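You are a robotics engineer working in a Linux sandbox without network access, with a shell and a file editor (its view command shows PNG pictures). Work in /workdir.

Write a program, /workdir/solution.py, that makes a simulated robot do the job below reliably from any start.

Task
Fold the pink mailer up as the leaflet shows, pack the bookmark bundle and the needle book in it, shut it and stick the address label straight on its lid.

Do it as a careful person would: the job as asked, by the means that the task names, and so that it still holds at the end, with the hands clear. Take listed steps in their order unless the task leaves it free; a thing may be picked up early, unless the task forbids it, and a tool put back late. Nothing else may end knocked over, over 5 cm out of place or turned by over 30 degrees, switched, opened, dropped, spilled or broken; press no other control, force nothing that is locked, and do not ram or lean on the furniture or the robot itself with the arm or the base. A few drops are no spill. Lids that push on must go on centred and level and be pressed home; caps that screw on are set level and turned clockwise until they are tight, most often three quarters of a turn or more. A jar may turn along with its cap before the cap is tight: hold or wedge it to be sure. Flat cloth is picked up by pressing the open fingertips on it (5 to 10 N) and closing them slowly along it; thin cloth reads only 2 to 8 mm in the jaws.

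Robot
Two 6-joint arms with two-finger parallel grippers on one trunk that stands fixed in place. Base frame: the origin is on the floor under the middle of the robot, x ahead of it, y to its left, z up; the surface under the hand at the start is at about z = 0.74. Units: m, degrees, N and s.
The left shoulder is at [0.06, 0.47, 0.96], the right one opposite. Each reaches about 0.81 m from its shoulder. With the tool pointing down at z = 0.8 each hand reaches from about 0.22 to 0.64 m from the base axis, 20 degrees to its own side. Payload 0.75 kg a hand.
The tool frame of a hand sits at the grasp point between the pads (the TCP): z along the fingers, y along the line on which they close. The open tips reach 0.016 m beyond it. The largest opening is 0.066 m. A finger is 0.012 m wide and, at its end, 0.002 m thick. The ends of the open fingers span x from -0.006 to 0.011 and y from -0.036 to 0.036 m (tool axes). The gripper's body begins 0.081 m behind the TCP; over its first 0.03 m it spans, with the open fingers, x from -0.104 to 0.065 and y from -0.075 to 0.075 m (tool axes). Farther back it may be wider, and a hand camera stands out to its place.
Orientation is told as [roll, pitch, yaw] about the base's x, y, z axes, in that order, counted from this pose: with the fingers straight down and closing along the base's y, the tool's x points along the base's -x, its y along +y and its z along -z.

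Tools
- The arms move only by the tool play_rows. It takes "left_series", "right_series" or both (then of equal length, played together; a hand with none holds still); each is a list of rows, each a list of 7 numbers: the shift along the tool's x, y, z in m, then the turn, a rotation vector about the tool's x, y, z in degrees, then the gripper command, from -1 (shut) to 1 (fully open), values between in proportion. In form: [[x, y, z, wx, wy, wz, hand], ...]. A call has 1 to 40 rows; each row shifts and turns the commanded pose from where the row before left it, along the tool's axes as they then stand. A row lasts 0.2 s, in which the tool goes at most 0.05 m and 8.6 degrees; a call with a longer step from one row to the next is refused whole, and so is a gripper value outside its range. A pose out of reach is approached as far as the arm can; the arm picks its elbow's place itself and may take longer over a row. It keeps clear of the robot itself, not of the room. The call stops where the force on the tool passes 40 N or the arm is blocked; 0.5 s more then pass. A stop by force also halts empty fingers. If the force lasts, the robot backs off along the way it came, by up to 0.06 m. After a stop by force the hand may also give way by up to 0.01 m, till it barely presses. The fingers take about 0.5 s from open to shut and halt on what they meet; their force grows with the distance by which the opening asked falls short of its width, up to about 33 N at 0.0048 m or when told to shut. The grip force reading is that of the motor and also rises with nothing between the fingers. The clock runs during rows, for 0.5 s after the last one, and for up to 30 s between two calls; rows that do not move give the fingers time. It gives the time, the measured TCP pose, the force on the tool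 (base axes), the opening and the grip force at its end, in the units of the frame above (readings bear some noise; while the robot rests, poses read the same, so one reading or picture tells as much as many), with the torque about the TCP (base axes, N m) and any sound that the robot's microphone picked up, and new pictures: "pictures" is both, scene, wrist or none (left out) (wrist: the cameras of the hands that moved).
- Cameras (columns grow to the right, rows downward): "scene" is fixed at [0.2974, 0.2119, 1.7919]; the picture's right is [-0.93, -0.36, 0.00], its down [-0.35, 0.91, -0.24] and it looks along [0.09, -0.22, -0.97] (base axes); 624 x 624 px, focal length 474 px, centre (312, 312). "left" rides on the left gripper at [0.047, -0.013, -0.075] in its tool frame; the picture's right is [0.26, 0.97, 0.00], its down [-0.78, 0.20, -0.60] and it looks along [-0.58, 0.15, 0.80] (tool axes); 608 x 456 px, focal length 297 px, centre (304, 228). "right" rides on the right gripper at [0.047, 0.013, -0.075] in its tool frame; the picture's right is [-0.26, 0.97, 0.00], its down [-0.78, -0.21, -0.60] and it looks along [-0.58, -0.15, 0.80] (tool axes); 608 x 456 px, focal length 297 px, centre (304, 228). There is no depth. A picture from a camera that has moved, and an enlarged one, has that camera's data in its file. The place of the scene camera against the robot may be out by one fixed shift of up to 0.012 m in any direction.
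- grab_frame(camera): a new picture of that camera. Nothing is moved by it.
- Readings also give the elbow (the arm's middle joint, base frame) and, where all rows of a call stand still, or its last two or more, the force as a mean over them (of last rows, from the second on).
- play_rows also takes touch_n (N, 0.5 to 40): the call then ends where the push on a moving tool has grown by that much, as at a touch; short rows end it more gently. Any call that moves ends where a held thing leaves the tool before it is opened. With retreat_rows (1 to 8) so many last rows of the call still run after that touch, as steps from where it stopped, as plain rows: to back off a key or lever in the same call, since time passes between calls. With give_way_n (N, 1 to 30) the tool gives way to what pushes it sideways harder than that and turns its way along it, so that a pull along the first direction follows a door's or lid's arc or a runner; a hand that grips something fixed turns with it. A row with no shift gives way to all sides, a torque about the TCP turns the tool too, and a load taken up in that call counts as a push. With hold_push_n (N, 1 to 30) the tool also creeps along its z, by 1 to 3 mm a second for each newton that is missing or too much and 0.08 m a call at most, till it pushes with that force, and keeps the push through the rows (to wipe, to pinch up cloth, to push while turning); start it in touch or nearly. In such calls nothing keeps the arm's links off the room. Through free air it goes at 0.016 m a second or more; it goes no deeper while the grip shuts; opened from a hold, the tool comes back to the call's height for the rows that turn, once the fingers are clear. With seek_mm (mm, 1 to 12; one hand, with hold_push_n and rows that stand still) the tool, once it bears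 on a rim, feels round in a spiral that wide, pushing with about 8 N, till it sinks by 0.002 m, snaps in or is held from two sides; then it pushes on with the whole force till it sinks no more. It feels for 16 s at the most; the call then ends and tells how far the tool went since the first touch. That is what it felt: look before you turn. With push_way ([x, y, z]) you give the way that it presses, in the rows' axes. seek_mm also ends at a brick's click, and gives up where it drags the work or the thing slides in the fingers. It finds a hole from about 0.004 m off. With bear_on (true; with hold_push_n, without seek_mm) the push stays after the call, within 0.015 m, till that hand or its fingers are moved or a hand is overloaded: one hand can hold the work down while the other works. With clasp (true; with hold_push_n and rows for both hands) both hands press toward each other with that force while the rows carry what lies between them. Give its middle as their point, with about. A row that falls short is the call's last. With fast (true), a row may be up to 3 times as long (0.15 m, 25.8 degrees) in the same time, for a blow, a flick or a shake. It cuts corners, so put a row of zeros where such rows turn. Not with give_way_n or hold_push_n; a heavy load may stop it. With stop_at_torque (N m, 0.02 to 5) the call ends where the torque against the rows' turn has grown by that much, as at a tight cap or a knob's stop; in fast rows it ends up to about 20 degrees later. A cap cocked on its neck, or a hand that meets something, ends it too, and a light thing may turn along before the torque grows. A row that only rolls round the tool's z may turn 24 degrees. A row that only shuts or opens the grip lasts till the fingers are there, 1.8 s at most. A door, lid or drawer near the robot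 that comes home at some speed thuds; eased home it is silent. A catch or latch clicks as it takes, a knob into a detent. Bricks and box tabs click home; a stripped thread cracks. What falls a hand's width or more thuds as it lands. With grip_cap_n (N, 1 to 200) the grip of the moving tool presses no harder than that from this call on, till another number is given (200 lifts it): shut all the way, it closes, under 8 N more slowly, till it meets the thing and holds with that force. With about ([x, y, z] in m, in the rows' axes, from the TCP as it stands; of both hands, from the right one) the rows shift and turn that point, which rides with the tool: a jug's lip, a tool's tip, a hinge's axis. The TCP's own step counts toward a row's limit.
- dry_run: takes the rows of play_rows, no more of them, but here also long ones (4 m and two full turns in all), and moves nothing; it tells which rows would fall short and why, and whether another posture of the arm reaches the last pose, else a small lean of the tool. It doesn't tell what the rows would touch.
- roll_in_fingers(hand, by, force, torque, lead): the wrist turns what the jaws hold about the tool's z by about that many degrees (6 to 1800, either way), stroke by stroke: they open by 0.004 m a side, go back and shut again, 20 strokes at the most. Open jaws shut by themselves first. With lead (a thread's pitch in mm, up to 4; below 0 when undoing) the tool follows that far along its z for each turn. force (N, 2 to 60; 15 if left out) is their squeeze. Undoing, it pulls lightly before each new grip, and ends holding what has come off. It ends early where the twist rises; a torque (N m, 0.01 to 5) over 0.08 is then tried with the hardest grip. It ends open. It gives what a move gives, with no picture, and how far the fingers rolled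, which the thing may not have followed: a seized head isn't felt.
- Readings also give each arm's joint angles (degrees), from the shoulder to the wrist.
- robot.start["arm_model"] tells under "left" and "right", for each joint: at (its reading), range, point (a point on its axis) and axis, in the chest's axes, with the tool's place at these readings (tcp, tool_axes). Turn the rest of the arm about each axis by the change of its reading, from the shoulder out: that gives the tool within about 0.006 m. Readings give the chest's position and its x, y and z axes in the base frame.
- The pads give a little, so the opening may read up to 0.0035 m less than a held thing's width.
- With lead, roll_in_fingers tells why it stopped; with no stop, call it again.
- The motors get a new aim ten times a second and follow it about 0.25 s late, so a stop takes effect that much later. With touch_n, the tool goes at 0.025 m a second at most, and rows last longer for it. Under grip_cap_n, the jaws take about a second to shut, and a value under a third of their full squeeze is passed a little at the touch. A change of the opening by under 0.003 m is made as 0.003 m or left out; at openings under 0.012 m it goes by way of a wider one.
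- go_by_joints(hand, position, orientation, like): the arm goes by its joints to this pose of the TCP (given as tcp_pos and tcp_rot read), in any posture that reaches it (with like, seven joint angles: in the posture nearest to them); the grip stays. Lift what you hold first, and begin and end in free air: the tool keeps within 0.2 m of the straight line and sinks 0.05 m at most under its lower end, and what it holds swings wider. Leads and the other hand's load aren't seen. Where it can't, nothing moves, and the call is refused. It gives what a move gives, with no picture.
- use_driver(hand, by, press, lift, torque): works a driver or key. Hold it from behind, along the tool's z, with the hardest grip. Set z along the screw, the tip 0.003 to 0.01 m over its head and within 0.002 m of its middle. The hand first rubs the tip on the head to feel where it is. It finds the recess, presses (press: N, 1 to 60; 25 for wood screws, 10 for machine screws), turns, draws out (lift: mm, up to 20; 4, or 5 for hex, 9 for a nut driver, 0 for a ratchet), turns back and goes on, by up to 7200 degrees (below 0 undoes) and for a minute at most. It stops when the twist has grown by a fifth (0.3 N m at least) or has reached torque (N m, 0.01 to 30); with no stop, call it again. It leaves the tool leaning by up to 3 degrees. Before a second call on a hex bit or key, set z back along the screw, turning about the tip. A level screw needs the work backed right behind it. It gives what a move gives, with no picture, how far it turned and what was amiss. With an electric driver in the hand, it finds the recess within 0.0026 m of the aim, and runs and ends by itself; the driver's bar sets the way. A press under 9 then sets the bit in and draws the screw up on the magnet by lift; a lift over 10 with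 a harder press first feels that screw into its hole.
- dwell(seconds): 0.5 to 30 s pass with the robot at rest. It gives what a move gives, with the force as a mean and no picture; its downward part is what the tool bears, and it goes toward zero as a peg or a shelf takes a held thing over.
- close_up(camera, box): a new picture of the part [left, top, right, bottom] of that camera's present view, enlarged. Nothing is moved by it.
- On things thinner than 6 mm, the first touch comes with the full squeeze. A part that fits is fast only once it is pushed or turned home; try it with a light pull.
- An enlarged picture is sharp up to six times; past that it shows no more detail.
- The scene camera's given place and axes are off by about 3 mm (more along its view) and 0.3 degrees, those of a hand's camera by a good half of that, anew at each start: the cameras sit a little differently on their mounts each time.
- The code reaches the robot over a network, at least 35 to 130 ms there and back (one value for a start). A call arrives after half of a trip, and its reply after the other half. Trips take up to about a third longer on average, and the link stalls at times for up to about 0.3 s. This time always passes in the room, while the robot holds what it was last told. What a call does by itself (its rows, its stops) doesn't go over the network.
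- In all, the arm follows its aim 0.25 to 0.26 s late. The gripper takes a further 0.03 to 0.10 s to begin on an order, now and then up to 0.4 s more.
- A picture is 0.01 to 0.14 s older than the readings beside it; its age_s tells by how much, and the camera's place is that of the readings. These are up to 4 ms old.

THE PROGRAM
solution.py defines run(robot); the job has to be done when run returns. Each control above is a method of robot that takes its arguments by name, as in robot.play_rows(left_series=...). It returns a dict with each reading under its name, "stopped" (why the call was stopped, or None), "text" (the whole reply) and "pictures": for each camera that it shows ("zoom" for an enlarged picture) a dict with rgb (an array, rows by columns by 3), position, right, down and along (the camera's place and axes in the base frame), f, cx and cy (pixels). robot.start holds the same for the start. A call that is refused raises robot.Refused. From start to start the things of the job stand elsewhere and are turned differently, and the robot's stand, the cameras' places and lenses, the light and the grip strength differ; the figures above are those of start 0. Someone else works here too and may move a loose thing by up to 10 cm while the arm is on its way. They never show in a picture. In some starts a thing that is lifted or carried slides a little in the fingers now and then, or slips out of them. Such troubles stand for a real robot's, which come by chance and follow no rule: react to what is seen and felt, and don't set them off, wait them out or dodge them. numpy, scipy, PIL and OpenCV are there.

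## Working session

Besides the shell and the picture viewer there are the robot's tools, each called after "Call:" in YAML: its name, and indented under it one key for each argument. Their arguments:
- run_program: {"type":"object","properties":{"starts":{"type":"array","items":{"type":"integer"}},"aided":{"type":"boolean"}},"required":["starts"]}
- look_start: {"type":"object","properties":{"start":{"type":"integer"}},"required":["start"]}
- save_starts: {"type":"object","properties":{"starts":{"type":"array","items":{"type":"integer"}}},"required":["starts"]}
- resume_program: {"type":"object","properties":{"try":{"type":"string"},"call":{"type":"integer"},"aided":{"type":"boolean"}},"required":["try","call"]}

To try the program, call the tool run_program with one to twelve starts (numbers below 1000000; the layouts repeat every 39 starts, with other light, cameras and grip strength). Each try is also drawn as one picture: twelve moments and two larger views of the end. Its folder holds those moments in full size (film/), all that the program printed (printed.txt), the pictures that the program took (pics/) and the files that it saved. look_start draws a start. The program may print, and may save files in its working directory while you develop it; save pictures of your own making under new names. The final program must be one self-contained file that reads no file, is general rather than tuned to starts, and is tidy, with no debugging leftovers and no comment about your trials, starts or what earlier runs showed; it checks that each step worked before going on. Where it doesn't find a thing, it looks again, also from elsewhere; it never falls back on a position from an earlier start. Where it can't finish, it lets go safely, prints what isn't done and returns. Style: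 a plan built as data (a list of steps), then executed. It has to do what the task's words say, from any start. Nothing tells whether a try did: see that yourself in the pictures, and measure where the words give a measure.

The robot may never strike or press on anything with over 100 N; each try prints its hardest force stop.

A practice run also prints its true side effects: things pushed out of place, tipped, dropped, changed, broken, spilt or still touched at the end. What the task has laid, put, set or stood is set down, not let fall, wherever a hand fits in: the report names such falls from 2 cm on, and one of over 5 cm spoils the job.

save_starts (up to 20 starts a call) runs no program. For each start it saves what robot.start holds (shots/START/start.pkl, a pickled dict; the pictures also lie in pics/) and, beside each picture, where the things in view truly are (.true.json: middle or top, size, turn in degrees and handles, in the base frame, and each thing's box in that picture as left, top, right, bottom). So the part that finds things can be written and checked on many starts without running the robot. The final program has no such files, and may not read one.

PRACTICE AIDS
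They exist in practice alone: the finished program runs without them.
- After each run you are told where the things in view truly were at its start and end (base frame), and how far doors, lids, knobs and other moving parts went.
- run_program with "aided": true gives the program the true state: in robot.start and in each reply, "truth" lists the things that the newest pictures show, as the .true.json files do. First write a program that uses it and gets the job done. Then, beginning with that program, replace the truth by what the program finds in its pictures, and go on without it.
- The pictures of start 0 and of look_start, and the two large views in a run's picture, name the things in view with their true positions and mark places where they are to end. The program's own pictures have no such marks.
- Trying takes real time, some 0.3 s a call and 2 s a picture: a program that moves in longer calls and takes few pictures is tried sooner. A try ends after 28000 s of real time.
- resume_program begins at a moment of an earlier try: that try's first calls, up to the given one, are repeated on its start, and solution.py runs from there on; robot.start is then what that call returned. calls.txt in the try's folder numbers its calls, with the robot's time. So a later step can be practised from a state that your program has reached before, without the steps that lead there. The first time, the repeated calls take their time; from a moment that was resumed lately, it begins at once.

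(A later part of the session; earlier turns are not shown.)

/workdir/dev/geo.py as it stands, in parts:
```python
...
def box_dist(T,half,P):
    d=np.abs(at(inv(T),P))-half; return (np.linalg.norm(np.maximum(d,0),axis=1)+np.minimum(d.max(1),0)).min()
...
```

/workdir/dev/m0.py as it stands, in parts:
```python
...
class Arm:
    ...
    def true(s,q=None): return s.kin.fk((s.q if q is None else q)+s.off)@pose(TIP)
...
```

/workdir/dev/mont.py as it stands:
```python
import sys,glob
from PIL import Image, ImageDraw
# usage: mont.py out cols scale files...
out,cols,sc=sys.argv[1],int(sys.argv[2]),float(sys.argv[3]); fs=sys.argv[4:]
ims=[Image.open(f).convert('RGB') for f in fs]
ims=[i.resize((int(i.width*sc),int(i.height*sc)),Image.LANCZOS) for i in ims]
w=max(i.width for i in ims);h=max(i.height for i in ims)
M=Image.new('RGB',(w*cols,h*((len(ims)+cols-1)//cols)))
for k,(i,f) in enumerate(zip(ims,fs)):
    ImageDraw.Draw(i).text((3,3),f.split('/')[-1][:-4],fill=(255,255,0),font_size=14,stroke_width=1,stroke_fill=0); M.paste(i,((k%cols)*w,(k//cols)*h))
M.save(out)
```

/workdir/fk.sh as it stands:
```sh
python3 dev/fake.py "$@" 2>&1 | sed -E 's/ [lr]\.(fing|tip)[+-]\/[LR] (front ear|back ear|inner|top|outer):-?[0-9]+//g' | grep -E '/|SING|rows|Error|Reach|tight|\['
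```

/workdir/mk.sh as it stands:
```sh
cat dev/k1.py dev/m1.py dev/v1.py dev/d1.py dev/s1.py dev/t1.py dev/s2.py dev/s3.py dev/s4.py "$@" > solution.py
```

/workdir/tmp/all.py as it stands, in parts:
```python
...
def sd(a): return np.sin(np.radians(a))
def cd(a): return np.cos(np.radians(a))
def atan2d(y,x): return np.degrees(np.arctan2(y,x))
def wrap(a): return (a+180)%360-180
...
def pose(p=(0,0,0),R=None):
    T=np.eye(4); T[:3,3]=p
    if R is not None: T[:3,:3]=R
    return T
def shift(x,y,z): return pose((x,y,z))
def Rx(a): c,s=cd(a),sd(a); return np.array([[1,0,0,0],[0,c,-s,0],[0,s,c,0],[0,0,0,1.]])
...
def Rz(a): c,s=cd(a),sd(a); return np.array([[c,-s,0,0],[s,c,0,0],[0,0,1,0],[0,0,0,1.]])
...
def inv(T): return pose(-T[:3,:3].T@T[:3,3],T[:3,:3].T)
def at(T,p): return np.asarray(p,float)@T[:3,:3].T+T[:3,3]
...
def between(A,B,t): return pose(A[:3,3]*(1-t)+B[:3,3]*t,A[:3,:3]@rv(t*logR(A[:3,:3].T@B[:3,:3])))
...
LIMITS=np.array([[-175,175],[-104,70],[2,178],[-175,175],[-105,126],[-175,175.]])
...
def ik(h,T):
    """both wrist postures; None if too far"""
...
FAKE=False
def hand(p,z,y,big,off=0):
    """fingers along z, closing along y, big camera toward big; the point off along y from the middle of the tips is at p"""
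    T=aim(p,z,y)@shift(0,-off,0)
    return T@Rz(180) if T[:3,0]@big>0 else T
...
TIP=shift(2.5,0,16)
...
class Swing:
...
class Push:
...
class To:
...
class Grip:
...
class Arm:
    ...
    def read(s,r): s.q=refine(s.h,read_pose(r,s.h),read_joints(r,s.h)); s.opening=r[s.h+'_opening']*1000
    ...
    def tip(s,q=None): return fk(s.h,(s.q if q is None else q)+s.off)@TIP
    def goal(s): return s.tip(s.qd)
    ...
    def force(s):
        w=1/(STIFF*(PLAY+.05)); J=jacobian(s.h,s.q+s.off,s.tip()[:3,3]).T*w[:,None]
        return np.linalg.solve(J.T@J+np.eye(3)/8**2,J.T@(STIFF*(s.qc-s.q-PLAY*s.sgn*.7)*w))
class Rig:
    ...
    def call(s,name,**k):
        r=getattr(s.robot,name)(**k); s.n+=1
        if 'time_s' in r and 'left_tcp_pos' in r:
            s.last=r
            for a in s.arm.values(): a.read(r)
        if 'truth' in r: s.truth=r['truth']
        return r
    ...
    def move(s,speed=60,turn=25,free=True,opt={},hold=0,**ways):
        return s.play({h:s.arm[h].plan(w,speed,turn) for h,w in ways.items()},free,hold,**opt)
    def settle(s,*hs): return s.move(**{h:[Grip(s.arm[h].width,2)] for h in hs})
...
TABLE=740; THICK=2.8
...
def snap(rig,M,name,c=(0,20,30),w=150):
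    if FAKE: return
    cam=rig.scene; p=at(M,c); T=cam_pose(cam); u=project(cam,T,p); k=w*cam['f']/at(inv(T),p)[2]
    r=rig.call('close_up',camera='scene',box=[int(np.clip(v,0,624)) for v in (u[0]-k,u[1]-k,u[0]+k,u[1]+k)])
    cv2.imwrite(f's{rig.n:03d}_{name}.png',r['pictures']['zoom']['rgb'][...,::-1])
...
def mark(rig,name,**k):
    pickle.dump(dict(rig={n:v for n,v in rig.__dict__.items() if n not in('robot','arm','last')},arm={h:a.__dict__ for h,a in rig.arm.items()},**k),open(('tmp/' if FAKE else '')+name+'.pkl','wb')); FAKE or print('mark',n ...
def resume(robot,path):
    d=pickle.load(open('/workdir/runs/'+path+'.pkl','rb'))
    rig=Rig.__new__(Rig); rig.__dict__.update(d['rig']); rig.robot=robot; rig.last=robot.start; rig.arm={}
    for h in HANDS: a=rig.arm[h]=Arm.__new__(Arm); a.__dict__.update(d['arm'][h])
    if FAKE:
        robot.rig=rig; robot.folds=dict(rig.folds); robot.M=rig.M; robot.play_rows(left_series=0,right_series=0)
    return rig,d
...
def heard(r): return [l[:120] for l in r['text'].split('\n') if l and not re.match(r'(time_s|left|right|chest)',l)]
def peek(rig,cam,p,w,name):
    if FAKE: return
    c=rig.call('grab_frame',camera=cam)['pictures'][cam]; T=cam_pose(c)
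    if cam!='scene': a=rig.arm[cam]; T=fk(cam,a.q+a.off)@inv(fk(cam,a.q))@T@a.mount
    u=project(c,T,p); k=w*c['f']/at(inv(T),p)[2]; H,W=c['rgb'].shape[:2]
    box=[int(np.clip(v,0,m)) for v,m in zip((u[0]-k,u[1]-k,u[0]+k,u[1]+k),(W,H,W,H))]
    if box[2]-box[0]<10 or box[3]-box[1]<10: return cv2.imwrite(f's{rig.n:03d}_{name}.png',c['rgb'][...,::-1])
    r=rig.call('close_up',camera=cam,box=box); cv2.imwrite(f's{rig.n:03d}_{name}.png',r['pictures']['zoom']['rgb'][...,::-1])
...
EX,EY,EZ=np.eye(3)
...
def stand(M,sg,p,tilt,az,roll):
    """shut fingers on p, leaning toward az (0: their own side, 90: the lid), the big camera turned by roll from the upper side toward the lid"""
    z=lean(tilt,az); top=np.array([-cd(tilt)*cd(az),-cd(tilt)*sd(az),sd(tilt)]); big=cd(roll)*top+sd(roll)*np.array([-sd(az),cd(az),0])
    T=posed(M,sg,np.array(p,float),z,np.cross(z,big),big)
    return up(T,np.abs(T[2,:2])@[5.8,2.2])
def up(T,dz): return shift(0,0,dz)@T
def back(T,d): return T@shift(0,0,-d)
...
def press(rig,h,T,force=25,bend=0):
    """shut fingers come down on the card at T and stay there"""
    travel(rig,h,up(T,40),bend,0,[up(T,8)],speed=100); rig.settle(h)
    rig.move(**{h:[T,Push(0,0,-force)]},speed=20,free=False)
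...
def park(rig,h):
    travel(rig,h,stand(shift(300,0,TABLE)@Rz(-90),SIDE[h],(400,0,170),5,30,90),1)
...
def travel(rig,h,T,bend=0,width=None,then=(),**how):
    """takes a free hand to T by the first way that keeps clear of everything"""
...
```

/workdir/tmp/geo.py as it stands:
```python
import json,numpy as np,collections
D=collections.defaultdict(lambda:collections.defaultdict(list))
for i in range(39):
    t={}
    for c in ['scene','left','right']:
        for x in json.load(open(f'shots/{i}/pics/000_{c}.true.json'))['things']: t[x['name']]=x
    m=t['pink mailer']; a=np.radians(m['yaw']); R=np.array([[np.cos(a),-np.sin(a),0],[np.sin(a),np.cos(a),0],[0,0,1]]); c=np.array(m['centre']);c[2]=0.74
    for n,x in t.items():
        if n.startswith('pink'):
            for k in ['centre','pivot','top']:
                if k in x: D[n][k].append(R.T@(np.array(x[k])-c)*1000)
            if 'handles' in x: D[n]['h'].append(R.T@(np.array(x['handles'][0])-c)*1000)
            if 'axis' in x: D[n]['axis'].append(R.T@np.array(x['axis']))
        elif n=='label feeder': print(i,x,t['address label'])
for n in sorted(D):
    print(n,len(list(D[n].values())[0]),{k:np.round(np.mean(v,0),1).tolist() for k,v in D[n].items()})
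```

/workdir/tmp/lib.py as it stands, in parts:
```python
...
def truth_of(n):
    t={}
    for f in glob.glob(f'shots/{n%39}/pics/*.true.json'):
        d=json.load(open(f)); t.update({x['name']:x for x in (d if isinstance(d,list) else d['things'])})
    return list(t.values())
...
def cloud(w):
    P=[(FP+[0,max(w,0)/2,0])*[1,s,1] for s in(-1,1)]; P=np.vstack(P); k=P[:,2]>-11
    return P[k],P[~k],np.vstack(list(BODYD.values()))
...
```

View /workdir/tmp/m.png

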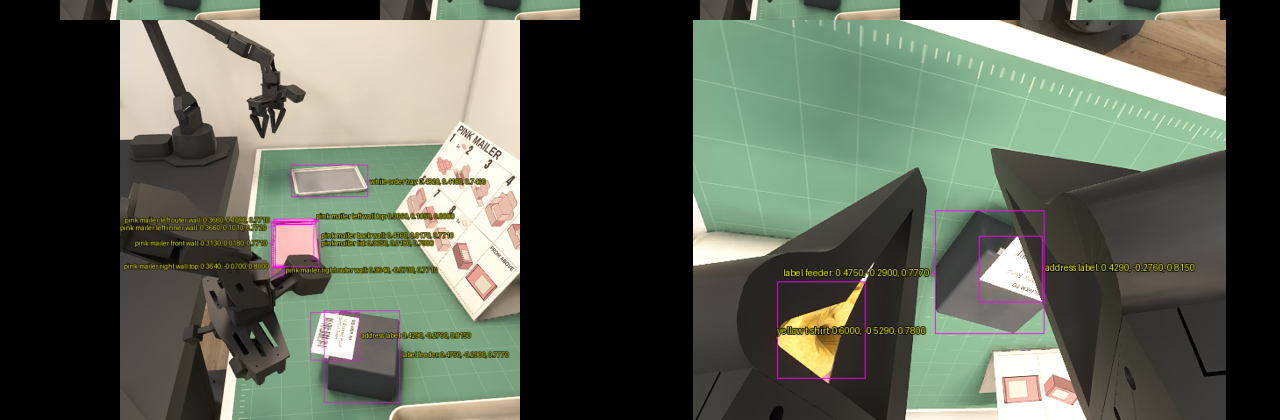

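```bash
cd /workdir; cat tmp/lib.py tmp/l1.py dev/geo.py; python3 - <<'E'
import json,glob,numpy as np
for n in range(39):
    t={}
    for f in glob.glob(f'shots/{n}/pics/*.true.json'):
        d=json.load(open(f)); t.update({x['name']:x for x in (d if isinstance(d,list) else d['things'])})
    g=lambda k:'%4d %4d %4d'%(t[k]['centre'][0]*1000,t[k]['centre'][1]*1000,t[k].get('yaw',0)) if k in t else ' '*14
    print('%2d'%n,'|'.join(g(k) for k in('pink mailer','address label','white order tray','bookmark bundle','needle book')),[k for k in t if not k.startswith('pink') and k not in('address label','white order tray','bookmark bundle','needle book')] or '')
E
```

```text
import sys,os
os.system('cat dev/k1.py dev/m1.py dev/v1.py dev/d1.py dev/s1.py dev/t1.py dev/s2.py dev/s3.py dev/s4.py > tmp/all.py')
import json,glob,pickle
exec(open('tmp/all.py').read()); exec(open('dev/geo.py').read())
def truth_of(n):
    t={}
    for f in glob.glob(f'shots/{n%39}/pics/*.true.json'):
        d=json.load(open(f)); t.update({x['name']:x for x in (d if isinstance(d,list) else d['things'])})
    return list(t.values())
def sol(h,T):
    qs=[q for q in ik(h,T@inv(TIP)) if np.all(q>LIMITS[:,0]+3) and np.all(q<LIMITS[:,1]-3)]
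    return min(qs,key=lambda q:abs(q[3])) if qs else None
def reach(h,T): return np.linalg.norm(at(T,(0,0,-216))-SHOULDER[h])
M0=shift(380,0,TABLE)@Rz(-90)
def cloud(w):
    P=[(FP+[0,max(w,0)/2,0])*[1,s,1] for s in(-1,1)]; P=np.vstack(P); k=P[:,2]>-11
    return P[k],P[~k],np.vstack(list(BODYD.values()))
def clear(T,w,foldsets,M=M0,others=(),skip=(),detail=False):
    """least room of fingers (x2) and body"""
    tip,fing,body=[at(T,P) for P in cloud(w)]; o={'table':body[:,2].min()-TABLE,'robot':box_dist(shift(-140,0,825),np.array([300,700,35]),body)-10}
    for f in foldsets:
        for n in PANELS:
            F=folded(n,f)
            if n in skip or abs(F[2,2]-1)<1e-6: continue
            F=M@F; o[n]=min(o.get(n,99),panel_dist(n,F,body)); o['f.'+n]=min(o.get('f.'+n,99),2*panel_dist(n,F,fing))
    for tree in others: o['hand']=min(o.get('hand',99),tree.query(np.vstack([fing,body]))[0].min()-12)
    k=min(o,key=o.get)
    return {k:round(v) for k,v in o.items() if v<15} if detail else (o[k],k)
def tree_of(T,w): return cKDTree(at(T,np.vstack(cloud(w))))
def arm_ok(h,T,ys=(-45,15,70),xs=(0,)):
    r=99; br=[]
    for y in ys:
      for x in xs:
        qs=ik(h,shift(x,y,0)@T@inv(TIP))
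        if not qs: return -1,0
        br.append([min((q-LIMITS[:,0]).min(),(LIMITS[:,1]-q).min(),abs(q[4])-10,(q[2]-30)/2) for q in qs])
    m=np.min(br,0); return m.max(),(1,-1)[m.argmax()]
exec(open('tmp/lib.py').read())
names={}
for n in range(39):
    tr={t['name']:t for t in truth_of(n)}
    for k in tr: names[k]=names.get(k,0)+1
    if 'address label' not in tr: print(n,'none'); continue
    t=tr['address label']; L=pose(np.array(t['centre'])*1000)@Rz(t['yaw']); o=[]
    for pitch in(25,35,45):
        best=(-99,)
        for sw in(0,15,30,45,60):
            for flip in(1,-1):
                T=label_grip(L,pitch,sw,flip); m,b=arm_ok('right',T,(0,)); body=np.vstack([at(S,cloud(34)[2]) for S in(T,L@shift(0,-30,0)@inv(L)@T)])
                c=min(box_dist(shift(-140,0,825),np.array([300,700,35]),body),body[:,2].min()-TABLE+10,box_dist(L@shift(0,48,-38),np.array([60,59,38]),body)+15)
                best=max(best,(round(min(c,2*m,40)),-sw,flip))
        o.append(best)
    print(n,L[:2,3].round().astype(int),round(t['yaw']),*o,end=' | ' if n%2==0 else '\n')
print({k:v for k,v in names.items() if 'mailer' not in k})
def box_pts(x,y,z,step=8):
    g=[np.linspace(a,b,max(2,int(abs(b-a)/step)+1)) for a,b in (x,y,z)]; P=np.array(np.meshgrid(*g)).reshape(3,-1).T
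    return P[np.any([(P[:,i]==g[i][0])|(P[:,i]==g[i][-1]) for i in range(3)],0)]
def cyl_pts(r,z0,z1,step=12):
    a=np.arange(0,360,30); return np.array([(r*cd(t),r*sd(t),z) for z in np.arange(z0,z1+1,step) for t in a])
def finger_pts():
    P=[]
    for d in np.r_[0:20:2,20:89:4]:
        y0=np.interp(d,[0,25,75,88],[0,1,6,6]); y1=np.interp(d,[0,53,70,88],[2.2,24,26,26]); x0=np.interp(d,[0,75,88],[-5.8,-32,-32]); x1=np.interp(d,[0,55,70,88],[5.8,16,26,26])
        P.append(box_pts((x0,x1),(y0,y1),(-d,-d),3 if d<20 else 6) if d==0 else np.array([(x,y,-d) for x in np.linspace(x0,x1,5) for y in (y0,y1)]+[(x,y,-d) for x in (x0,x1) for y in np.linspace(y0,y1,4)[1:-1]]))
    return np.vstack(P)
FP=finger_pts()
BODYD={'rail':box_pts((-32,20),(-77,77),(-117,-88)),'cam':box_pts((20,62),(-30,30),(-108,-83)),'D405':np.vstack([box_pts((-122,-60),(-27,27),(-155,-110)),box_pts((-60,-30),(-20,20),(-135,-110))]),'wrist':cyl_pts(33,-235,-117)-[2.5,0,0]}
def hand_pts(h,q,w):
    L=links(h,q); T=L[5]@TIP; w=max(w,0)/2; o={}
    for n,s in(('-',-1),('+',1)):
        P=(FP+[0,w,0])*[1,s,1]; k=P[:,2]>-11; o['tip'+n]=at(T,P[k]); o['fing'+n]=at(T,P[~k])
    for n,P in BODYD.items(): o[n]=at(T,P)
    o['fore']=at(L[3],cyl_pts(30,-300,10,20))
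    return o
def poly_sd(poly,P):
    poly=np.array(poly,float); a=poly; b=np.roll(poly,-1,0); e=b-a; w=P[:,None]-a
    t=np.clip((w*e).sum(2)/(e*e).sum(1),0,1); d=np.linalg.norm(w-t[...,None]*e,axis=2).min(1)
    c=((a[:,1]>P[:,None,1])!=(b[:,1]>P[:,None,1]))&(w[...,0]<e[:,0]*w[...,1]/np.where(e[:,1]==0,1e-9,e[:,1]))
    return np.where(c.sum(1)%2==1,-d,d)
def panel_dist(name,T,P):
    Q=at(inv(T),P); z=np.abs(Q[:,2]-THICK/2)-THICK/2; k=z<20
    if not k.any(): return 20
    d=poly_sd(PANELS[name][3],Q[k,:2]); z=z[k]; out=np.where((d>0)|(z>0),np.hypot(np.maximum(d,0),np.maximum(z,0)),np.maximum(d,z)).min()
    s=Q[k,2][(d<0)&(z<12)]-THICK/2
    if len(s) and s.min()<0<s.max(): out=min(out,max(d[z<5].min() if (z<5).any() else -3,-min(-s.min(),s.max())-1.4))
    return out
def box_dist(T,half,P):
    d=np.abs(at(inv(T),P))-half; return (np.linalg.norm(np.maximum(d,0),axis=1)+np.minimum(d.max(1),0)).min()
def clearances(state,M,folds,things={},hands=HANDS):
    """state: hand -> (q,width). returns {(what,what):distance}"""
    pts={h:hand_pts(h,*state[h]) for h in state}; o={}
    Ts={n:M@folded(n,folds) for n in PANELS} if M is not None else {}
    for h in hands:
        for n,P in pts[h].items():
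            key=h[0]+'.'+n; o[key,'table']=P[:,2].min()-TABLE
            o[key,'robot']=box_dist(shift(-140,0,825),np.array([300,700,35]),P)
            for t,(T,half) in things.items(): o[key,t]=box_dist(T,half,P)
            for p,T in Ts.items(): o[key,p]=panel_dist(p,T,P)
    if len(state)==2:
        names=list(pts['right']); B=np.vstack(list(pts['right'].values())); lab=np.repeat(range(len(names)),[len(p) for p in pts['right'].values()]); tree=cKDTree(B)
        for n,P in pts['left'].items():
            d,j=tree.query(P); o['l.'+n,'r.'+names[lab[j[d.argmin()]]]]=d.min()-5
    return o
def things_of(truth):
    o={}
    for t in truth:
        c=np.array(t.get('centre',t.get('top',[0,0,0])))*1000; T=shift(c[0],c[1],TABLE)@Rz(t.get('yaw',0))
        if t['name']=='address label': o['feeder']=(T@shift(0,36,38),np.array([60,71,38]))
        if t['name']=='white order tray': o['tray']=(T@shift(0,0,10),np.array([85,115,11]))
    return o
 0  357  -19 -114| 399 -416  -65| 501  318  132| 460  282  134| 538  351  128 
 1  324    1  -99| 363 -390  -95|              | 444  355   40| 508  272   34 ['label feeder']
 2  287  -28  -96| 384 -386  -76|              | 384  261  139| 455  338  133 
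 3  345  -40 -106| 432 -420  -82|              | 514  212  163| 548  311  157 
 4  344  -38 -114| 412 -400  -98|              | 506  250  177| 515  355  171 
 5  324  -48  -97| 393 -399  -56| 483  297    3| 480  352    5| 486  247   -1 
 6  338    9  -82| 356 -395  -91| 357  346 -176| 361  291 -174| 353  396 -180 
 7  341  -89  -82| 412 -387  -97|              | 414  317  103| 517  337   97 ['label feeder']
 8  382  -66 -112| 440 -378 -112|              | 411  293  145| 475  376  139 
 9  325  -47  -73| 373 -362  -91|              | 530  314 -123| 444  375 -129 
10  313   62  -68| 365 -323  -80| 479  414   23| 458  464   25| 499  368   19 
11  300  -16  -98| 370 -407  -89|              | 323  403    0| 319  298   -6 
12  293  -63 -110| 386 -423  -77|              | 442  339   97| 547  348   91 
13  332  -12 -103| 378 -301  -90| 509  362   93| 454  358   95| 559  365   89 
14  363  -47  -75| 379 -325  -86| 416  339  111| 365  319  113| 463  357  107 
15  355   21  -85| 392 -383  -79|              | 568  413   -8| 550  309  -14 
16  374   -1  -63| 418 -375 -106| 507  284   84| 452  290   86| 557  279   80 
17  367   27 -118| 378 -294  -82| 388  377  175| 383  322  177| 392  427  171 
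18  384  -12 -114| 388 -380  -71| 529  356 -116| 578  332 -114| 484  378 -120 
19  271   55  -99| 337 -350  -98| 345  385   -8| 353  440   -6| 338  336  -12 
20  366   15  -72| 368 -289  -74|              | 486  392 -174| 479  496  180 
21  258  -22 -116| 310 -371  -88|              | 396  274  178| 405  379  172 
22  256   65  -74| 336 -269  -75|              | 362  523  -13| 334  422  -19 
23  277  -27 -113| 319 -408  -83|              | 473  371  -16| 441  271  -22 
24  380  101  -79| 429 -276 -107| 483  418  -86| 538  422  -84| 433  414  -90 
25  267   12  -87| 307 -376 -118| 394  337 -139| 430  295 -137| 361  375 -143 
26  316  -56 -108| 366 -324  -91|              | 484  453   20| 518  353   14 
27  321    7 -106| 382 -319  -66|              | 408  482   -5| 395  378  -11 
28  258  -25 -109| 339 -346 -101| 324  408 -165| 338  355 -163| 311  456 -169 
29  287  121 -108| 331 -293 -100|              | 453  372  127| 539  432  121 
30  319  105  -94| 345 -236 -110|              | 498  435  -82| 394  424  -88 
31  379   10  -90| 383 -269  -84|              | 584  526  -32| 526  439  -38 
32  362   46  -95| 393 -313  -56| 402  452  -22| 423  503  -20| 384  406  -26 
33  240   45  -88| 315 -334  -58|              | 403  380 -101| 301  404 -107 
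34  318  169  -65| 359 -224 -106| 388  482 -116| 437  457 -114| 343  504 -120 ['label feeder']
35  302   72 -119| 365 -264  -77| 353  428  140| 317  386  142| 385  466  136 
36  238   94  -64| 313 -281  -83| 429  375   84| 374  381   86| 478  370   80 ['label feeder']
37  285  -29  -83| 387 -335 -108|              | 393  352  109| 493  383  103 
38  347   43 -109| 400 -295  -89| 426  443  -48| 467  479  -46| 389  409  -52 
```

```bash
cd /workdir; cat > tmp/l2.py <<'E'
exec(open('tmp/lib.py').read())
def G(c,s,flip): R=Rz(s)[:3,:3]; return hand((c,-22,0),R@EY,EZ,R@EX*flip)
def tilt(p,y=-11.5): return shift(0,y,0)@Rx(-p)@shift(0,-y,0)
B=np.vstack([cloud(34)[2]])
def score(Ts,extra=()):
    br=[]
    for T in Ts:
        qs=ik('right',T@inv(TIP))
        if not qs: return -99,0
        br.append([min((q-LIMITS[:,0]).min(),(LIMITS[:,1]-q).min(),abs(q[4])-10,(q[2]-30)/2) for q in qs])
    m=np.min(br,0); body=np.vstack([at(T,B) for T in Ts])
    return round(min(40,2*m.max(),box_dist(shift(-140,0,825),np.array([300,700,35]),body),*[box_dist(*e,body)+10 for e in extra])),(1,-1)[m.argmax()]
Ls=[]
for n in range(39):
    t={t['name']:t for t in truth_of(n)}['address label']; Ls.append(pose(np.array(t['centre'])*1000)@Rz(t['yaw']))
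print('place: c s flip -> pitch 30,45,60 for box (370,0),(370,-40),(420,0)')
for c in(30,-30):
  for s in(-20,0,20,40):
    for flip in(1,-1):
        pl=[[score([shift(*b,TABLE)@Rz(-90)@shift(20,2,61)@tilt(p,y)@G(c,s,flip) for y in(35,-11.5)])[0] for p in(30,45,60)] for b in((370,0),(370,-40),(420,0))]
        pk=[]
        for p in(35,45,55,65):
            sc=[score([L@shift(0,y,z)@tilt(p)@G(c,s,flip) for y,z in((0,0),(-30,-8),(0,70))],[(L@shift(0,48,-38),np.array([60,59,38]))])[0] for L in Ls]; pk.append(sum(x>=18 for x in sc))
        print(c,s,flip,pl,'pick ok',pk)
E
python3 tmp/l2.py
```

```text
place: c s flip -> pitch 30,45,60 for box (370,0),(370,-40),(420,0)
30 -20 1 [[17, 40, 35], [17, 40, 40], [32, 37, 25]] pick ok [22, 22, 27, 31]
30 -20 -1 [[17, 40, 33], [17, 40, 40], [30, 35, 22]] pick ok [23, 25, 27, 31]
30 0 1 [[17, 40, 40], [17, 40, 40], [40, 40, 40]] pick ok [22, 16, 8, 11]
30 0 -1 [[17, 40, 40], [17, 40, 40], [40, 40, 40]] pick ok [20, 16, 9, 13]
30 20 1 [[17, 34, 15], [17, 31, 7], [40, 25, 13]] pick ok [22, 14, 21, 17]
30 20 -1 [[17, 34, 16], [17, 31, 9], [40, 26, 15]] pick ok [22, 13, 19, 15]
30 40 1 [[21, 30, -1], [21, 37, 7], [40, 22, 3]] pick ok [26, 30, 30, 30]
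30 40 -1 [[20, 29, -2], [20, 36, 6], [40, 21, 2]] pick ok [25, 28, 30, 30]
-30 -20 1 [[13, 18, 2], [17, 36, 26], [7, 6, -99]] pick ok [19, 25, 29, 33]
-30 -20 -1 [[11, 15, -4], [17, 34, 24], [3, 2, -99]] pick ok [22, 23, 30, 33]
-30 0 1 [[17, 40, 40], [17, 40, 40], [39, 40, 31]] pick ok [19, 16, 18, 20]
-30 0 -1 [[17, 40, 38], [17, 40, 40], [37, 40, 29]] pick ok [16, 17, 18, 20]
-30 20 1 [[17, 40, 28], [17, 36, 19], [40, 33, 28]] pick ok [23, 12, 11, 9]
-30 20 -1 [[17, 40, 30], [17, 36, 21], [40, 34, 30]] pick ok [20, 12, 11, 10]
-30 40 1 [[21, 20, -13], [21, 26, -5], [40, 10, -6]] pick ok [25, 30, 28, 31]
-30 40 -1 [[20, 19, -14], [20, 25, -7], [40, 10, -7]] pick ok [25, 28, 27, 31]
```

```bash
cd /workdir; cat > dev/s4.py <<'E'
def label_truth(rig):
    if FAKE: return {x['name']:x for x in rig.robot.start['truth']}['address label']
    for cam in('scene','left','right'):
        rig.call('grab_frame',camera=cam); t={x['name']:x for x in rig.truth}
        if 'address label' in t: return t['address label']
def label_state(rig,F):
    t=label_truth(rig)
    return t and (at(inv(F),np.array(t['centre'])*1000).round().astype(int),round(wrap(t['yaw']-atan2d(F[1,0],F[0,0]))),t.get('tilt'),t.get('foot_top_z'))
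def corner_grip(c,swing,flip):
    R=Rz(swing)[:3,:3]; return hand((c,-22,0),R@EY,EZ,R@EX*flip)
def tilted(p,y=-11.5): return shift(0,y,0)@Rx(-p)@shift(0,-y,0)
SPOT=shift(20,2,60)
E
cat > dev/e35.py <<'E'
def run(robot):
    rig,_=resume(robot,'062_start24/shut'); rig.held={}; h='right'; a=rig.arm[h]; rig.things.pop('feeder')
    L=shift(429,-276,815.3)@Rz(-107); G=corner_grip(30,0,-1); p=45; F=L
    def S(n,pic=False):
        s=label_state(rig,F); print(n,*s,round(a.opening,1),at(inv(F),a.tip()[:3,3]).round(),(F[:3,:3].T@a.force()).round(),heard(rig.last) or ''); pic and peek(rig,'left',at(F,(0,0,10)),70,n)
    by=lambda y,z,t=p:L@shift(0,y,z)@tilted(t)@G
    travel(rig,h,by(-35,30),1,34,[by(-30,-6)]); rig.settle(h); rig.move(right=[by(-6,-6)],speed=30); S('in'); rig.held={h:1}; rig.move(right=[To(by(0,0),None,0),Grip(0,5)],free=False); S('pinch')
    rig.move(right=[by(0,20)],speed=30,free=False); S('peel'); rig.move(right=[by(0,75)],free=False); S('up')
    F=rig.M@SPOT; p=40; to=lambda z,y:F@shift(0,0,z)@tilted(p,y)@G
    travel(rig,'left',F@hand((-95,0,45),(1,0,-.55),EY,EZ),0,66)
    rig.move(right=[Swing(to(40,35)),to(10,35)]); rig.settle(h); S('over',1); mark(rig,'over')
    rig.move(right=[to(0,35)],speed=20,free=False,hold=2); S('touch',1)
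    rig.move(right=[between(to(0,35),to(0,-11.5),.5)],speed=20,free=False,hold=2); S('half',1)
    rig.move(right=[to(0,-11.5)],speed=20,free=False,hold=2); S('down',1); rig.held={}; T=to(0,-11.5); T=T@shift(0,6*np.sign(T[2,1]),0)
    rig.move(right=[To(T,None,12),Grip(12,2)],speed=20,free=False); S('open',1)
    rig.move(right=[back(T,20),back(T,50)],speed=30,free=False); S('out',1); mark(rig,'laid')
E
sh mk.sh dev/e35.py; sh fk.sh 24
```

```text
rows 97
```

Call:
resume_program:
  try: "062_start24"
  call: 521
  aided: true

```text
start 24: the program ran to its end; ended at 859 s after 36 calls; force stops 0; side effects: order label is still touched; picture: runs/069_start24/film.png
truly, at the start (base frame, m): pink mailer middle [0.38, 0.101, 0.741], turned -79.0 degrees; bookmark bundle middle [0.538, 0.422, 0.753], turned -84.0 degrees; pink mailer inside top [0.384, 0.102, 0.743], turned -79.0 degrees; needle book middle [0.433, 0.414, 0.753], turned -90.0 degrees; address label middle [0.429, -0.276, 0.815], turned -107.0 degrees; pink mailer right front ear middle [0.322, -0.022, 0.741], turned to -0.0 degrees (shut 90.0, open 0.0); pink mailer right outer wall middle [0.402, -0.017, 0.741], turned to -0.0 degrees (shut 90.0, open 0.0); pink mailer front wall middle [0.301, 0.086, 0.741], turned to 0.0 degrees (shut 90.0, open 0.0); pink mailer right wall top middle [0.409, -0.05, 0.741], turned to -0.0 degrees (shut 90.0, open 0.0); pink mailer right inner wall middle [0.414, -0.081, 0.741], turned to -0.0 degrees (shut 90.0, open 0.0); white order tray middle [0.483, 0.418, 0.746], turned -86.0 degrees; pink mailer left lid wing middle [0.519, 0.23, 0.741], turned to 0.0 degrees (shut 90.0, open 0.0); pink mailer left back ear middle [0.437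, 0.224, 0.741], turned to 0.0 degrees (shut 90.0, open 0.0); pink mailer left inner wall middle [0.345, 0.283, 0.741], turned to -0.0 degrees (shut 90.0, open 0.0); pink mailer right back ear middle [0.479, 0.008, 0.741], turned to 0.0 degrees (shut 90.0, open 0.0); pink mailer left wall top middle [0.351, 0.252, 0.741], turned to -0.0 degrees (shut 90.0, open 0.0)
truly, at the end (base frame, m): pink mailer middle [0.326, 0.006, 0.751], turned -110.0 degrees; address label middle [0.337, -0.011, 0.823], turned -112.0 degrees; pink mailer right wall top middle [0.298, -0.07, 0.819], turned to 91.4 degrees (shut 90.0, open 0.0); pink mailer left wall top middle [0.358, 0.094, 0.8], turned to 92.7 degrees (shut 90.0, open 0.0); pink mailer right lid wing middle [0.302, -0.061, 0.795], turned to 102.1 degrees (shut 90.0, open 0.0); pink mailer lid middle [0.328, 0.012, 0.808], turned to 91.4 degrees (shut 90.0, open 0.0); pink mailer right inner wall middle [0.298, -0.069, 0.79], turned to 87.9 degrees (shut 90.0, open 0.0); pink mailer right outer wall middle [0.296, -0.076, 0.79], turned to 89.5 degrees (shut 90.0, open 0.0); pink mailer right front ear middle [0.269, -0.063, 0.789], turned to 89.4 degrees (shut 90.0, open 0.0); pink mailer left lid wing middle [0.354, 0.079, 0.779], turned to 102.1 degrees (shut 90.0, open 0.0); pink mailer left outer wall middle [0.358, 0.094, 0.771], turned to 89.5 degrees (shut 90.0, open 0.0); pink mailer left inner wall middle [0.355, 0.087, 0.772], turned to 86.6 degrees (shut 90.0, open 0.0); pink mailer tuck flap middle [0.281, 0.026, 0.78], turned to 88.1 degrees (shut 90.0, open 0.0); pink mailer front wall middle [0.278, 0.027, 0.78], turned to 89.3 degrees (shut 90.0, open 0.0); pink mailer back wall middle [0.374, -0.009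, 0.781], turned to 91.1 degrees (shut 90.0, open 0.0); label feeder middle [0.474, -0.29, 0.777], turned -106.0 degrees
truly, parts that move: pink mailer right front ear turns from 90 (shut) to 0 (open) degrees: -0 at the start, -0 to 89.4 on the way, 89.4 at the end; pink mailer right outer wall turns from 90 (shut) to 0 (open) degrees: -0 at the start, -0 to 89.5 on the way, 89.5 at the end; pink mailer front wall turns from 90 (shut) to 0 (open) degrees: 0 at the start, 0 to 89.3 on the way, 89.3 at the end; pink mailer right wall top turns from 90 (shut) to 0 (open) degrees: -0 at the start, -0 to 91.4 on the way, 91.4 at the end; pink mailer right inner wall turns from 90 (shut) to 0 (open) degrees: -0 at the start, -0 to 87.9 on the way, 87.9 at the end; pink mailer left lid wing turns from 90 (shut) to 0 (open) degrees: 0 at the start, 0 to 102.1 on the way, 102.1 at the end; pink mailer left back ear turns from 90 (shut) to 0 (open) degrees: 0 at the start, 0 to 0 on the way, 0 at the end; pink mailer left inner wall turns from 90 (shut) to 0 (open) degrees: -0 at the start, -0 to 86.6 on the way, 86.6 at the end
in [0 0 0] 0 0 [0.815, 0.816] 33.6 [ 31. -25.   2.] [-1.  2. -1.] 
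pinch [-1  3  8] 0 0 [0.815, 0.831] 0.3 [ 29. -23.  12.] [-10.  16.  -4.] 
peel [-2  4 16] 0 20 [0.815, 0.846] 0.0 [ 29. -20.  28.] [ 2. -2.  6.] 
up [ 0 -6 60] 4 51 [0.846, 0.904] 0.0 [ 29. -21.  83.] [-0.  1.  7.] 
over [-3 11 27] 2 43 [0.802, 0.852] 0.0 [29. -7. 47.] [ 0. -1. -1.] 
mark over 537
touch [-2 13 21] 0 29 [0.802, 0.839] 0.0 [30. -9. 36.] [-2.  1. -0.] 
half [-2  9 14] -1 13 [0.802, 0.826] 0.0 [ 30. -14.  22.] [-3.  2.  1.] 
down [-2  7  5] -1 3 [0.799, 0.812] 0.3 [ 29. -18.   9.] [ 2. -2. -4.] 
open [-1  7  3] -1 3 [0.799, 0.807] 11.5 [ 31. -17.   7.] [0. 0. 2.] 
out [  7 -33  23] -21 7 [0.806, 0.84] 11.9 [ 30. -54.  39.] [ 5. -3.  2.] 
mark laid 557
```

```bash
cd /workdir; python3 dev/mont.py tmp/m.png 3 0.7 runs/069_start24/s*.png
```

```text
(no output)
```

View /workdir/tmp/m.png

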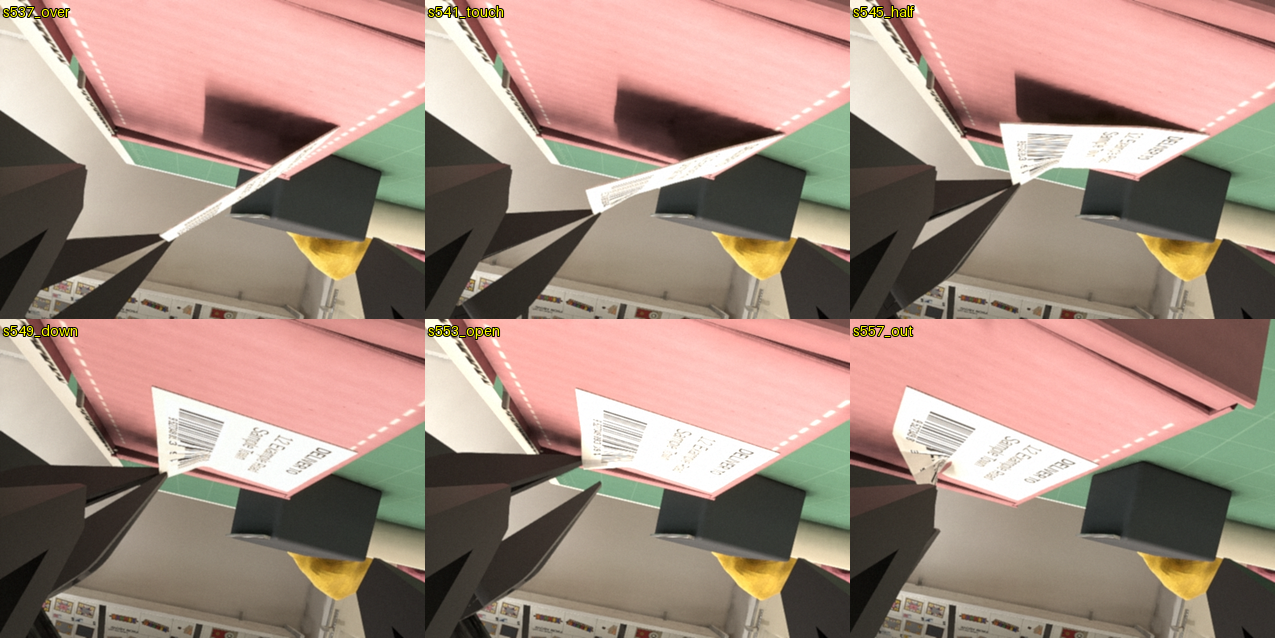

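```bash
cd /workdir
cat >> dev/s4.py <<'E'
def lifting(L,G,p,t,w,dz=0):
    """the lower pad, sloping by p, carries the label's free edge, bent up by t"""
    T=L@shift(0,23.5*(cd(p)-cd(t)),23.5*(sd(t)-sd(p))+dz)@tilted(p)@shift(0,0,w/2)@G
    return To(T,None,w)
def dab(F,x,y): return stand(F,-1,(-x,y,0),30,0,90)
E
cat > dev/e35.py <<'E'
def run(robot):
    rig,_=resume(robot,'062_start24/shut'); rig.held={}; h='right'; a=rig.arm[h]; rig.things.pop('feeder')
    L=shift(429,-276,815.3)@Rz(-107); G=corner_grip(30,-20,-1); p=55; F=L
    def S(n,pic=False):
        s=label_state(rig,F); print(n,*s,round(a.opening,1),at(inv(F),a.tip()[:3,3]).round(),(F[:3,:3].T@a.force()).round(),heard(rig.last) or ''); pic and snap(rig,F,n,(0,0,10),80); return s
    T=lifting(L,G,p,0,50,-7).T
    travel(rig,h,up(back(T,35),10),1,50,[back(T,25)]); rig.settle(h); rig.move(right=[T],speed=30); S('in'); rig.held={h:1}
    rig.move(right=[lifting(L,G,p,t*p,w) for t,w in((0,50),(.25,40),(.5,28),(.75,16),(1,6))],speed=20,free=False); S('arc')
    rig.move(right=[lifting(L,G,p,p,0),Grip(0,4)],free=False); S('pinch'); T=a.goal()
    rig.move(right=[up(T,20)],speed=30,free=False); S('peel'); rig.move(right=[up(T,85)],free=False); S('up')
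    F=rig.M@SPOT; p=40; to=lambda z,y:F@shift(0,0,z)@tilted(p,y)@G
    rig.move(right=[Swing(to(45,35)),to(20,35)]); rig.settle(h); S('over'); mark(rig,'over')
    rig.move(right=[to(0,35),to(0,-11.5)],speed=20,free=False,hold=2); S('down',1); rig.held={}; T=to(0,-11.5); T=T@shift(0,6*np.sign(T[2,1]),0)
    press(rig,'left',dab(F,0,5),15,1); S('held'); mark(rig,'held')
    rig.move(right=[To(T,None,12),Grip(12,2)],speed=20,free=False); S('open')
    for d in(6,12,20,35): rig.move(right=[F@shift(0,-d,0)@inv(F)@T],speed=20,free=False,hold=2); S('out%d'%d,d>10)
    mark(rig,'laid')
E
sh mk.sh dev/e35.py; sh fk.sh 24
```

```text
   shut 5 r r.tip+/feeder:-9 r.fing+/feeder:-3
   shut 7 r r.tip+/feeder:-9 r.fing+/feeder:-3
   shut 16 l l.rail/r.rail:6 l.fing-/r.rail:0 l.cam/r.rail:-4
   shut 2 l l.fing-/r.rail:9 l.rail/r.rail:6 l.cam/r.rail:-2
   shut 6 l l.fing-/r.rail:11 l.rail/r.rail:5 l.cam/r.rail:-4 l.wrist/r.rail:14
   shut 4 r l.fing-/r.fing-:8 l.rail/r.rail:2 l.cam/r.D405:-3 l.wrist/r.rail:12
   shut 4 r l.fing-/r.fing-:10 l.rail/r.rail:5 l.cam/r.rail:-4 l.wrist/r.rail:14
   shut 4 r l.rail/r.rail:11 l.cam/r.fing-:-3
   shut 5 r l.cam/r.rail:-4
   shut 6 r l.cam/r.rail:-3
rows 118
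```

```bash
cd /workdir; for v in "42,15,90" "42,10,-90" "45,0,-90" "45,20,-90" "45,20,0"; do echo $v; sed -i -E "s/^def dab.*/def dab(F,x,y): return stand(F,-1,(-x,y,0),$v)/" dev/s4.py; sh mk.sh dev/e35.py; sh fk.sh 24 | grep -v feeder | cut -c1-120| head -3; done
```

```text
42,15,90
   shut 16 l l.rail/r.rail:12 l.fing-/r.rail:14 l.cam/r.rail:7
   shut 2 l l.rail/r.rail:12 l.cam/r.rail:11
   shut 5 l l.rail/r.rail:12 l.cam/r.rail:12
42,10,-90
   shut 33 l SING1 l.D405/r.D405:-4 l.fing+/r.rail:1 l.rail/r.rail:-0
   shut 2 l l.rail/r.rail:-0 l.D405/r.D405:-4
   shut 5 l l.rail/r.rail:-1 l.D405/r.D405:-3
45,0,-90
   shut 36 l l.D405/r.D405:-4 l.fing+/r.rail:5 l.rail/r.rail:-2
   shut 2 l l.fing+/r.rail:13 l.rail/r.rail:-2 l.D405/r.D405:-4
   shut 5 l l.rail/r.rail:-2 l.D405/r.D405:-4 l.fing+/r.fing-:15
45,20,-90
   shut 35 l l.D405/r.D405:-2 l.rail/r.rail:2 l.fing+/r.rail:10
   shut 2 l l.rail/r.rail:2 l.D405/r.D405:-2
   shut 5 l l.rail/r.rail:2 l.D405/r.D405:-4
45,20,0
   shut 17 l l.rail/r.D405:9 l.fing-/r.rail:10 l.rail/r.rail:14
   shut 2 l l.rail/r.D405:9
   shut 6 l l.rail/r.D405:8
```

```bash
cd /workdir; sed -i -E "s/^def dab.*/def dab(F,x,y): return stand(F,-1,(-x,y,0),44,15,90)/" dev/s4.py; sed -i 's/dab(F,0,5)/dab(F,-8,7)/' dev/e35.py; sh mk.sh dev/e35.py; sh fk.sh 24 | grep -v feeder | cut -c1-120| head -3
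```

```text
   shut 16 l l.rail/r.rail:12
   shut 2 l l.rail/r.rail:12
   shut 5 l l.rail/r.rail:12
```

Call:
resume_program:
  try: "062_start24"
  call: 521
  aided: true

```text
start 24: the program ran to its end; ended at 865 s after 35 calls; force stops 0; side effects: order label is still touched; picture: runs/070_start24/film.png
truly, at the start (base frame, m): pink mailer middle [0.38, 0.101, 0.741], turned -79.0 degrees; bookmark bundle middle [0.538, 0.422, 0.753], turned -84.0 degrees; pink mailer inside top [0.384, 0.102, 0.743], turned -79.0 degrees; needle book middle [0.433, 0.414, 0.753], turned -90.0 degrees; address label middle [0.429, -0.276, 0.815], turned -107.0 degrees; pink mailer right front ear middle [0.322, -0.022, 0.741], turned to -0.0 degrees (shut 90.0, open 0.0); pink mailer right outer wall middle [0.402, -0.017, 0.741], turned to -0.0 degrees (shut 90.0, open 0.0); pink mailer front wall middle [0.301, 0.086, 0.741], turned to 0.0 degrees (shut 90.0, open 0.0); pink mailer right wall top middle [0.409, -0.05, 0.741], turned to -0.0 degrees (shut 90.0, open 0.0); pink mailer right inner wall middle [0.414, -0.081, 0.741], turned to -0.0 degrees (shut 90.0, open 0.0); white order tray middle [0.483, 0.418, 0.746], turned -86.0 degrees; pink mailer left lid wing middle [0.519, 0.23, 0.741], turned to 0.0 degrees (shut 90.0, open 0.0); pink mailer left back ear middle [0.437, 0.224, 0.741], turned to 0.0 degrees (shut 90.0, open 0.0); pink mailer left inner wall middle [0.345, 0.283, 0.741], turned to -0.0 degrees (shut 90.0, open 0.0); pink mailer right back ear middle [0.479, 0.008, 0.741], turned to 0.0 degrees (shut 90.0, open 0.0); pink mailer left wall top middle [0.351, 0.252, 0.741], turned to -0.0 degrees (shut 90.0, open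 0.0)
truly, at the end (base frame, m): pink mailer middle [0.365, 0.017, 0.741], turned -91.0 degrees; address label middle [0.367, -0.003, 0.804], turned -92.0 degrees; pink mailer lid middle [0.366, 0.017, 0.798], turned to 91.5 degrees (shut 90.0, open 0.0); pink mailer back wall middle [0.416, 0.017, 0.771], turned to 91.2 degrees (shut 90.0, open 0.0); pink mailer front wall middle [0.313, 0.018, 0.771], turned to 89.3 degrees (shut 90.0, open 0.0); pink mailer tuck flap middle [0.316, 0.018, 0.77], turned to 88.0 degrees (shut 90.0, open 0.0); pink mailer right front ear middle [0.335, -0.07, 0.77], turned to 89.4 degrees (shut 90.0, open 0.0); pink mailer right wall top middle [0.364, -0.07, 0.8], turned to 91.4 degrees (shut 90.0, open 0.0); pink mailer right lid wing middle [0.366, -0.058, 0.777], turned to 102.1 degrees (shut 90.0, open 0.0); pink mailer right inner wall middle [0.364, -0.067, 0.772], turned to 88.0 degrees (shut 90.0, open 0.0); pink mailer left lid wing middle [0.367, 0.092, 0.777], turned to 102.1 degrees (shut 90.0, open 0.0); pink mailer right outer wall middle [0.364, -0.074, 0.771], turned to 89.5 degrees (shut 90.0, open 0.0); pink mailer left wall top middle [0.366, 0.105, 0.8], turned to 92.7 degrees (shut 90.0, open 0.0); pink mailer left inner wall middle [0.366, 0.101, 0.772], turned to 86.6 degrees (shut 90.0, open 0.0); pink mailer left outer wall middle [0.366, 0.108, 0.771], turned to 89.5 degrees (shut 90.0, open 0.0); pink mailer left front ear middle [0.337, 0.105, 0.77], turned to 89.4 degrees (shut 90.0, open 0.0)
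truly, parts that move: pink mailer right front ear turns from 90 (shut) to 0 (open) degrees: -0 at the start, -0 to 89.4 on the way, 89.4 at the end; pink mailer right outer wall turns from 90 (shut) to 0 (open) degrees: -0 at the start, -0 to 89.5 on the way, 89.5 at the end; pink mailer front wall turns from 90 (shut) to 0 (open) degrees: 0 at the start, 0 to 89.3 on the way, 89.3 at the end; pink mailer right wall top turns from 90 (shut) to 0 (open) degrees: -0 at the start, -0 to 91.4 on the way, 91.4 at the end; pink mailer right inner wall turns from 90 (shut) to 0 (open) degrees: -0 at the start, -0 to 88 on the way, 88 at the end; pink mailer left lid wing turns from 90 (shut) to 0 (open) degrees: 0 at the start, 0 to 102.1 on the way, 102.1 at the end; pink mailer left back ear turns from 90 (shut) to 0 (open) degrees: 0 at the start, 0 to 0 on the way, 0 at the end; pink mailer left inner wall turns from 90 (shut) to 0 (open) degrees: -0 at the start, -0 to 86.6 on the way, 86.6 at the end
in [0 0 0] 0 0 [0.815, 0.816] 49.7 [30. -7. -2.] [-0.  1. -1.] 
arc [-1  2  8] 0 0 [0.815, 0.832] 6.6 [ 30. -15.   8.] [-0. -1.  3.] 
pinch [-1  4 10] 0 0 [0.815, 0.835] 0.0 [ 31. -14.   9.] [-0. -4.  1.] 
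peel [-2 -1 18] 0 25 [0.815, 0.852] 0.0 [ 30. -18.  26.] [ 3. -2. -2.] 
up [  2 -12  72] 3 59 [0.855, 0.918] 0.0 [ 31. -18.  91.] [ 0. -0. -0.] 
over [-1  3 35] 4 46 [0.808, 0.863] 0.0 [31. -7. 52.] [ 0. -0.  0.] 
mark over 536
down [-3 -2 11] -1 7 [0.801, 0.82] 0.0 [ 30. -18.  11.] [-0. -1. -2.] 
held [-2 -2  9] -1 2 [0.8, 0.817] 0.0 [ 30. -18.   8.] [ 1. -2. -2.] 
mark held 543
open [-2 -2  9] -1 1 [0.8, 0.817] 12.3 [ 30. -14.  11.] [ 2. -2. -1.] 
out6 [-2 -2  8] -1 1 [0.8, 0.816] 12.3 [ 29. -19.  11.] [ 2. -3. -3.] 
out12 [-2 -2  5] -1 1 [0.8, 0.809] 12.3 [ 30. -25.  10.] [ 2. -3. -2.] 
out20 [-2 -3  4] -1 1 [0.8, 0.807] 12.3 [ 30. -34.  10.] [ 2. -2. -2.] 
out35 [-2 -3  4] -1 1 [0.8, 0.807] 12.3 [ 29. -48.  11.] [ 2. -3. -2.] 
mark laid 556
```

```bash
cd /workdir; python3 dev/mont.py tmp/m.png 4 0.52 runs/070_start24/s*.png
```

```text
(no output)
```

View /workdir/tmp/m.png

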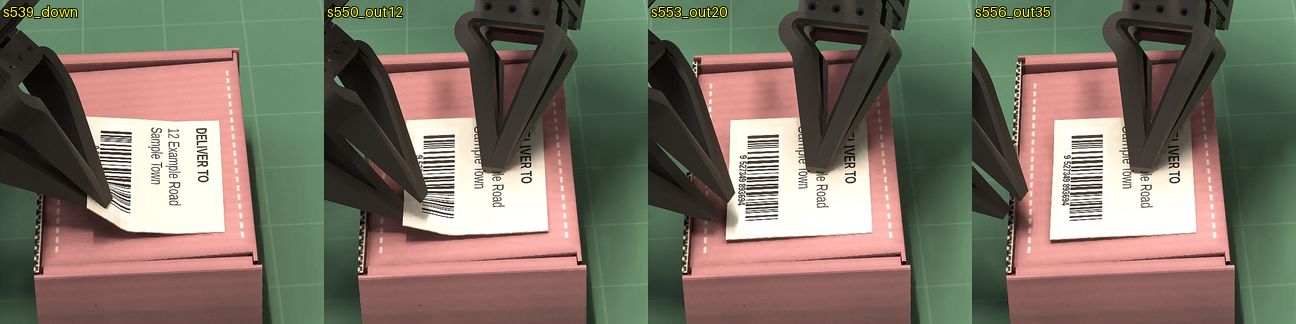

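```bash
cd /workdir; cat > dev/e36.py <<'E'
def run(robot):
    rig,_=resume(robot,'070_start24/laid'); rig.held={}; a=rig.arm['left']; F=rig.M@SPOT@shift(-2,-3,0)
    rig.move(right=[back(rig.arm['right'].goal(),40)]); park(rig,'right')
    D=lambda x,y:stand(F,-1,(-x,y,0),28,5,90)
    rig.move(left=[Push(0,0,0),up(a.goal(),15),up(D(0,0),15)],free=False)
    for x,y in((0,0),(30,0),(30,23),(0,23),(-30,23),(-30,0),(-30,-23),(0,-23),(30,-23)):
        rig.move(left=[up(D(x,y),12),D(x,y),Push(0,0,-9),Grip(0,2)],speed=50,free=False); e=at(inv(F),a.tip()[:3,3]).round(1); f=a.force().round()
        rig.move(left=[Push(0,0,0),up(D(x,y),12)],speed=50,free=False); print(x,y,e,f,*label_state(rig,F),heard(rig.last) or '')
    rig.move(left=[up(a.goal(),40)]); park(rig,'left'); snap(rig,F,'done',(0,0,0),80); mark(rig,'done')
E
sh mk.sh dev/e36.py; sh fk.sh 24 | cut -c1-150
```

```text
   shut 4 r r.rail/robot:-8
   shut 17 r r.rail/robot:-8
rows 185
```

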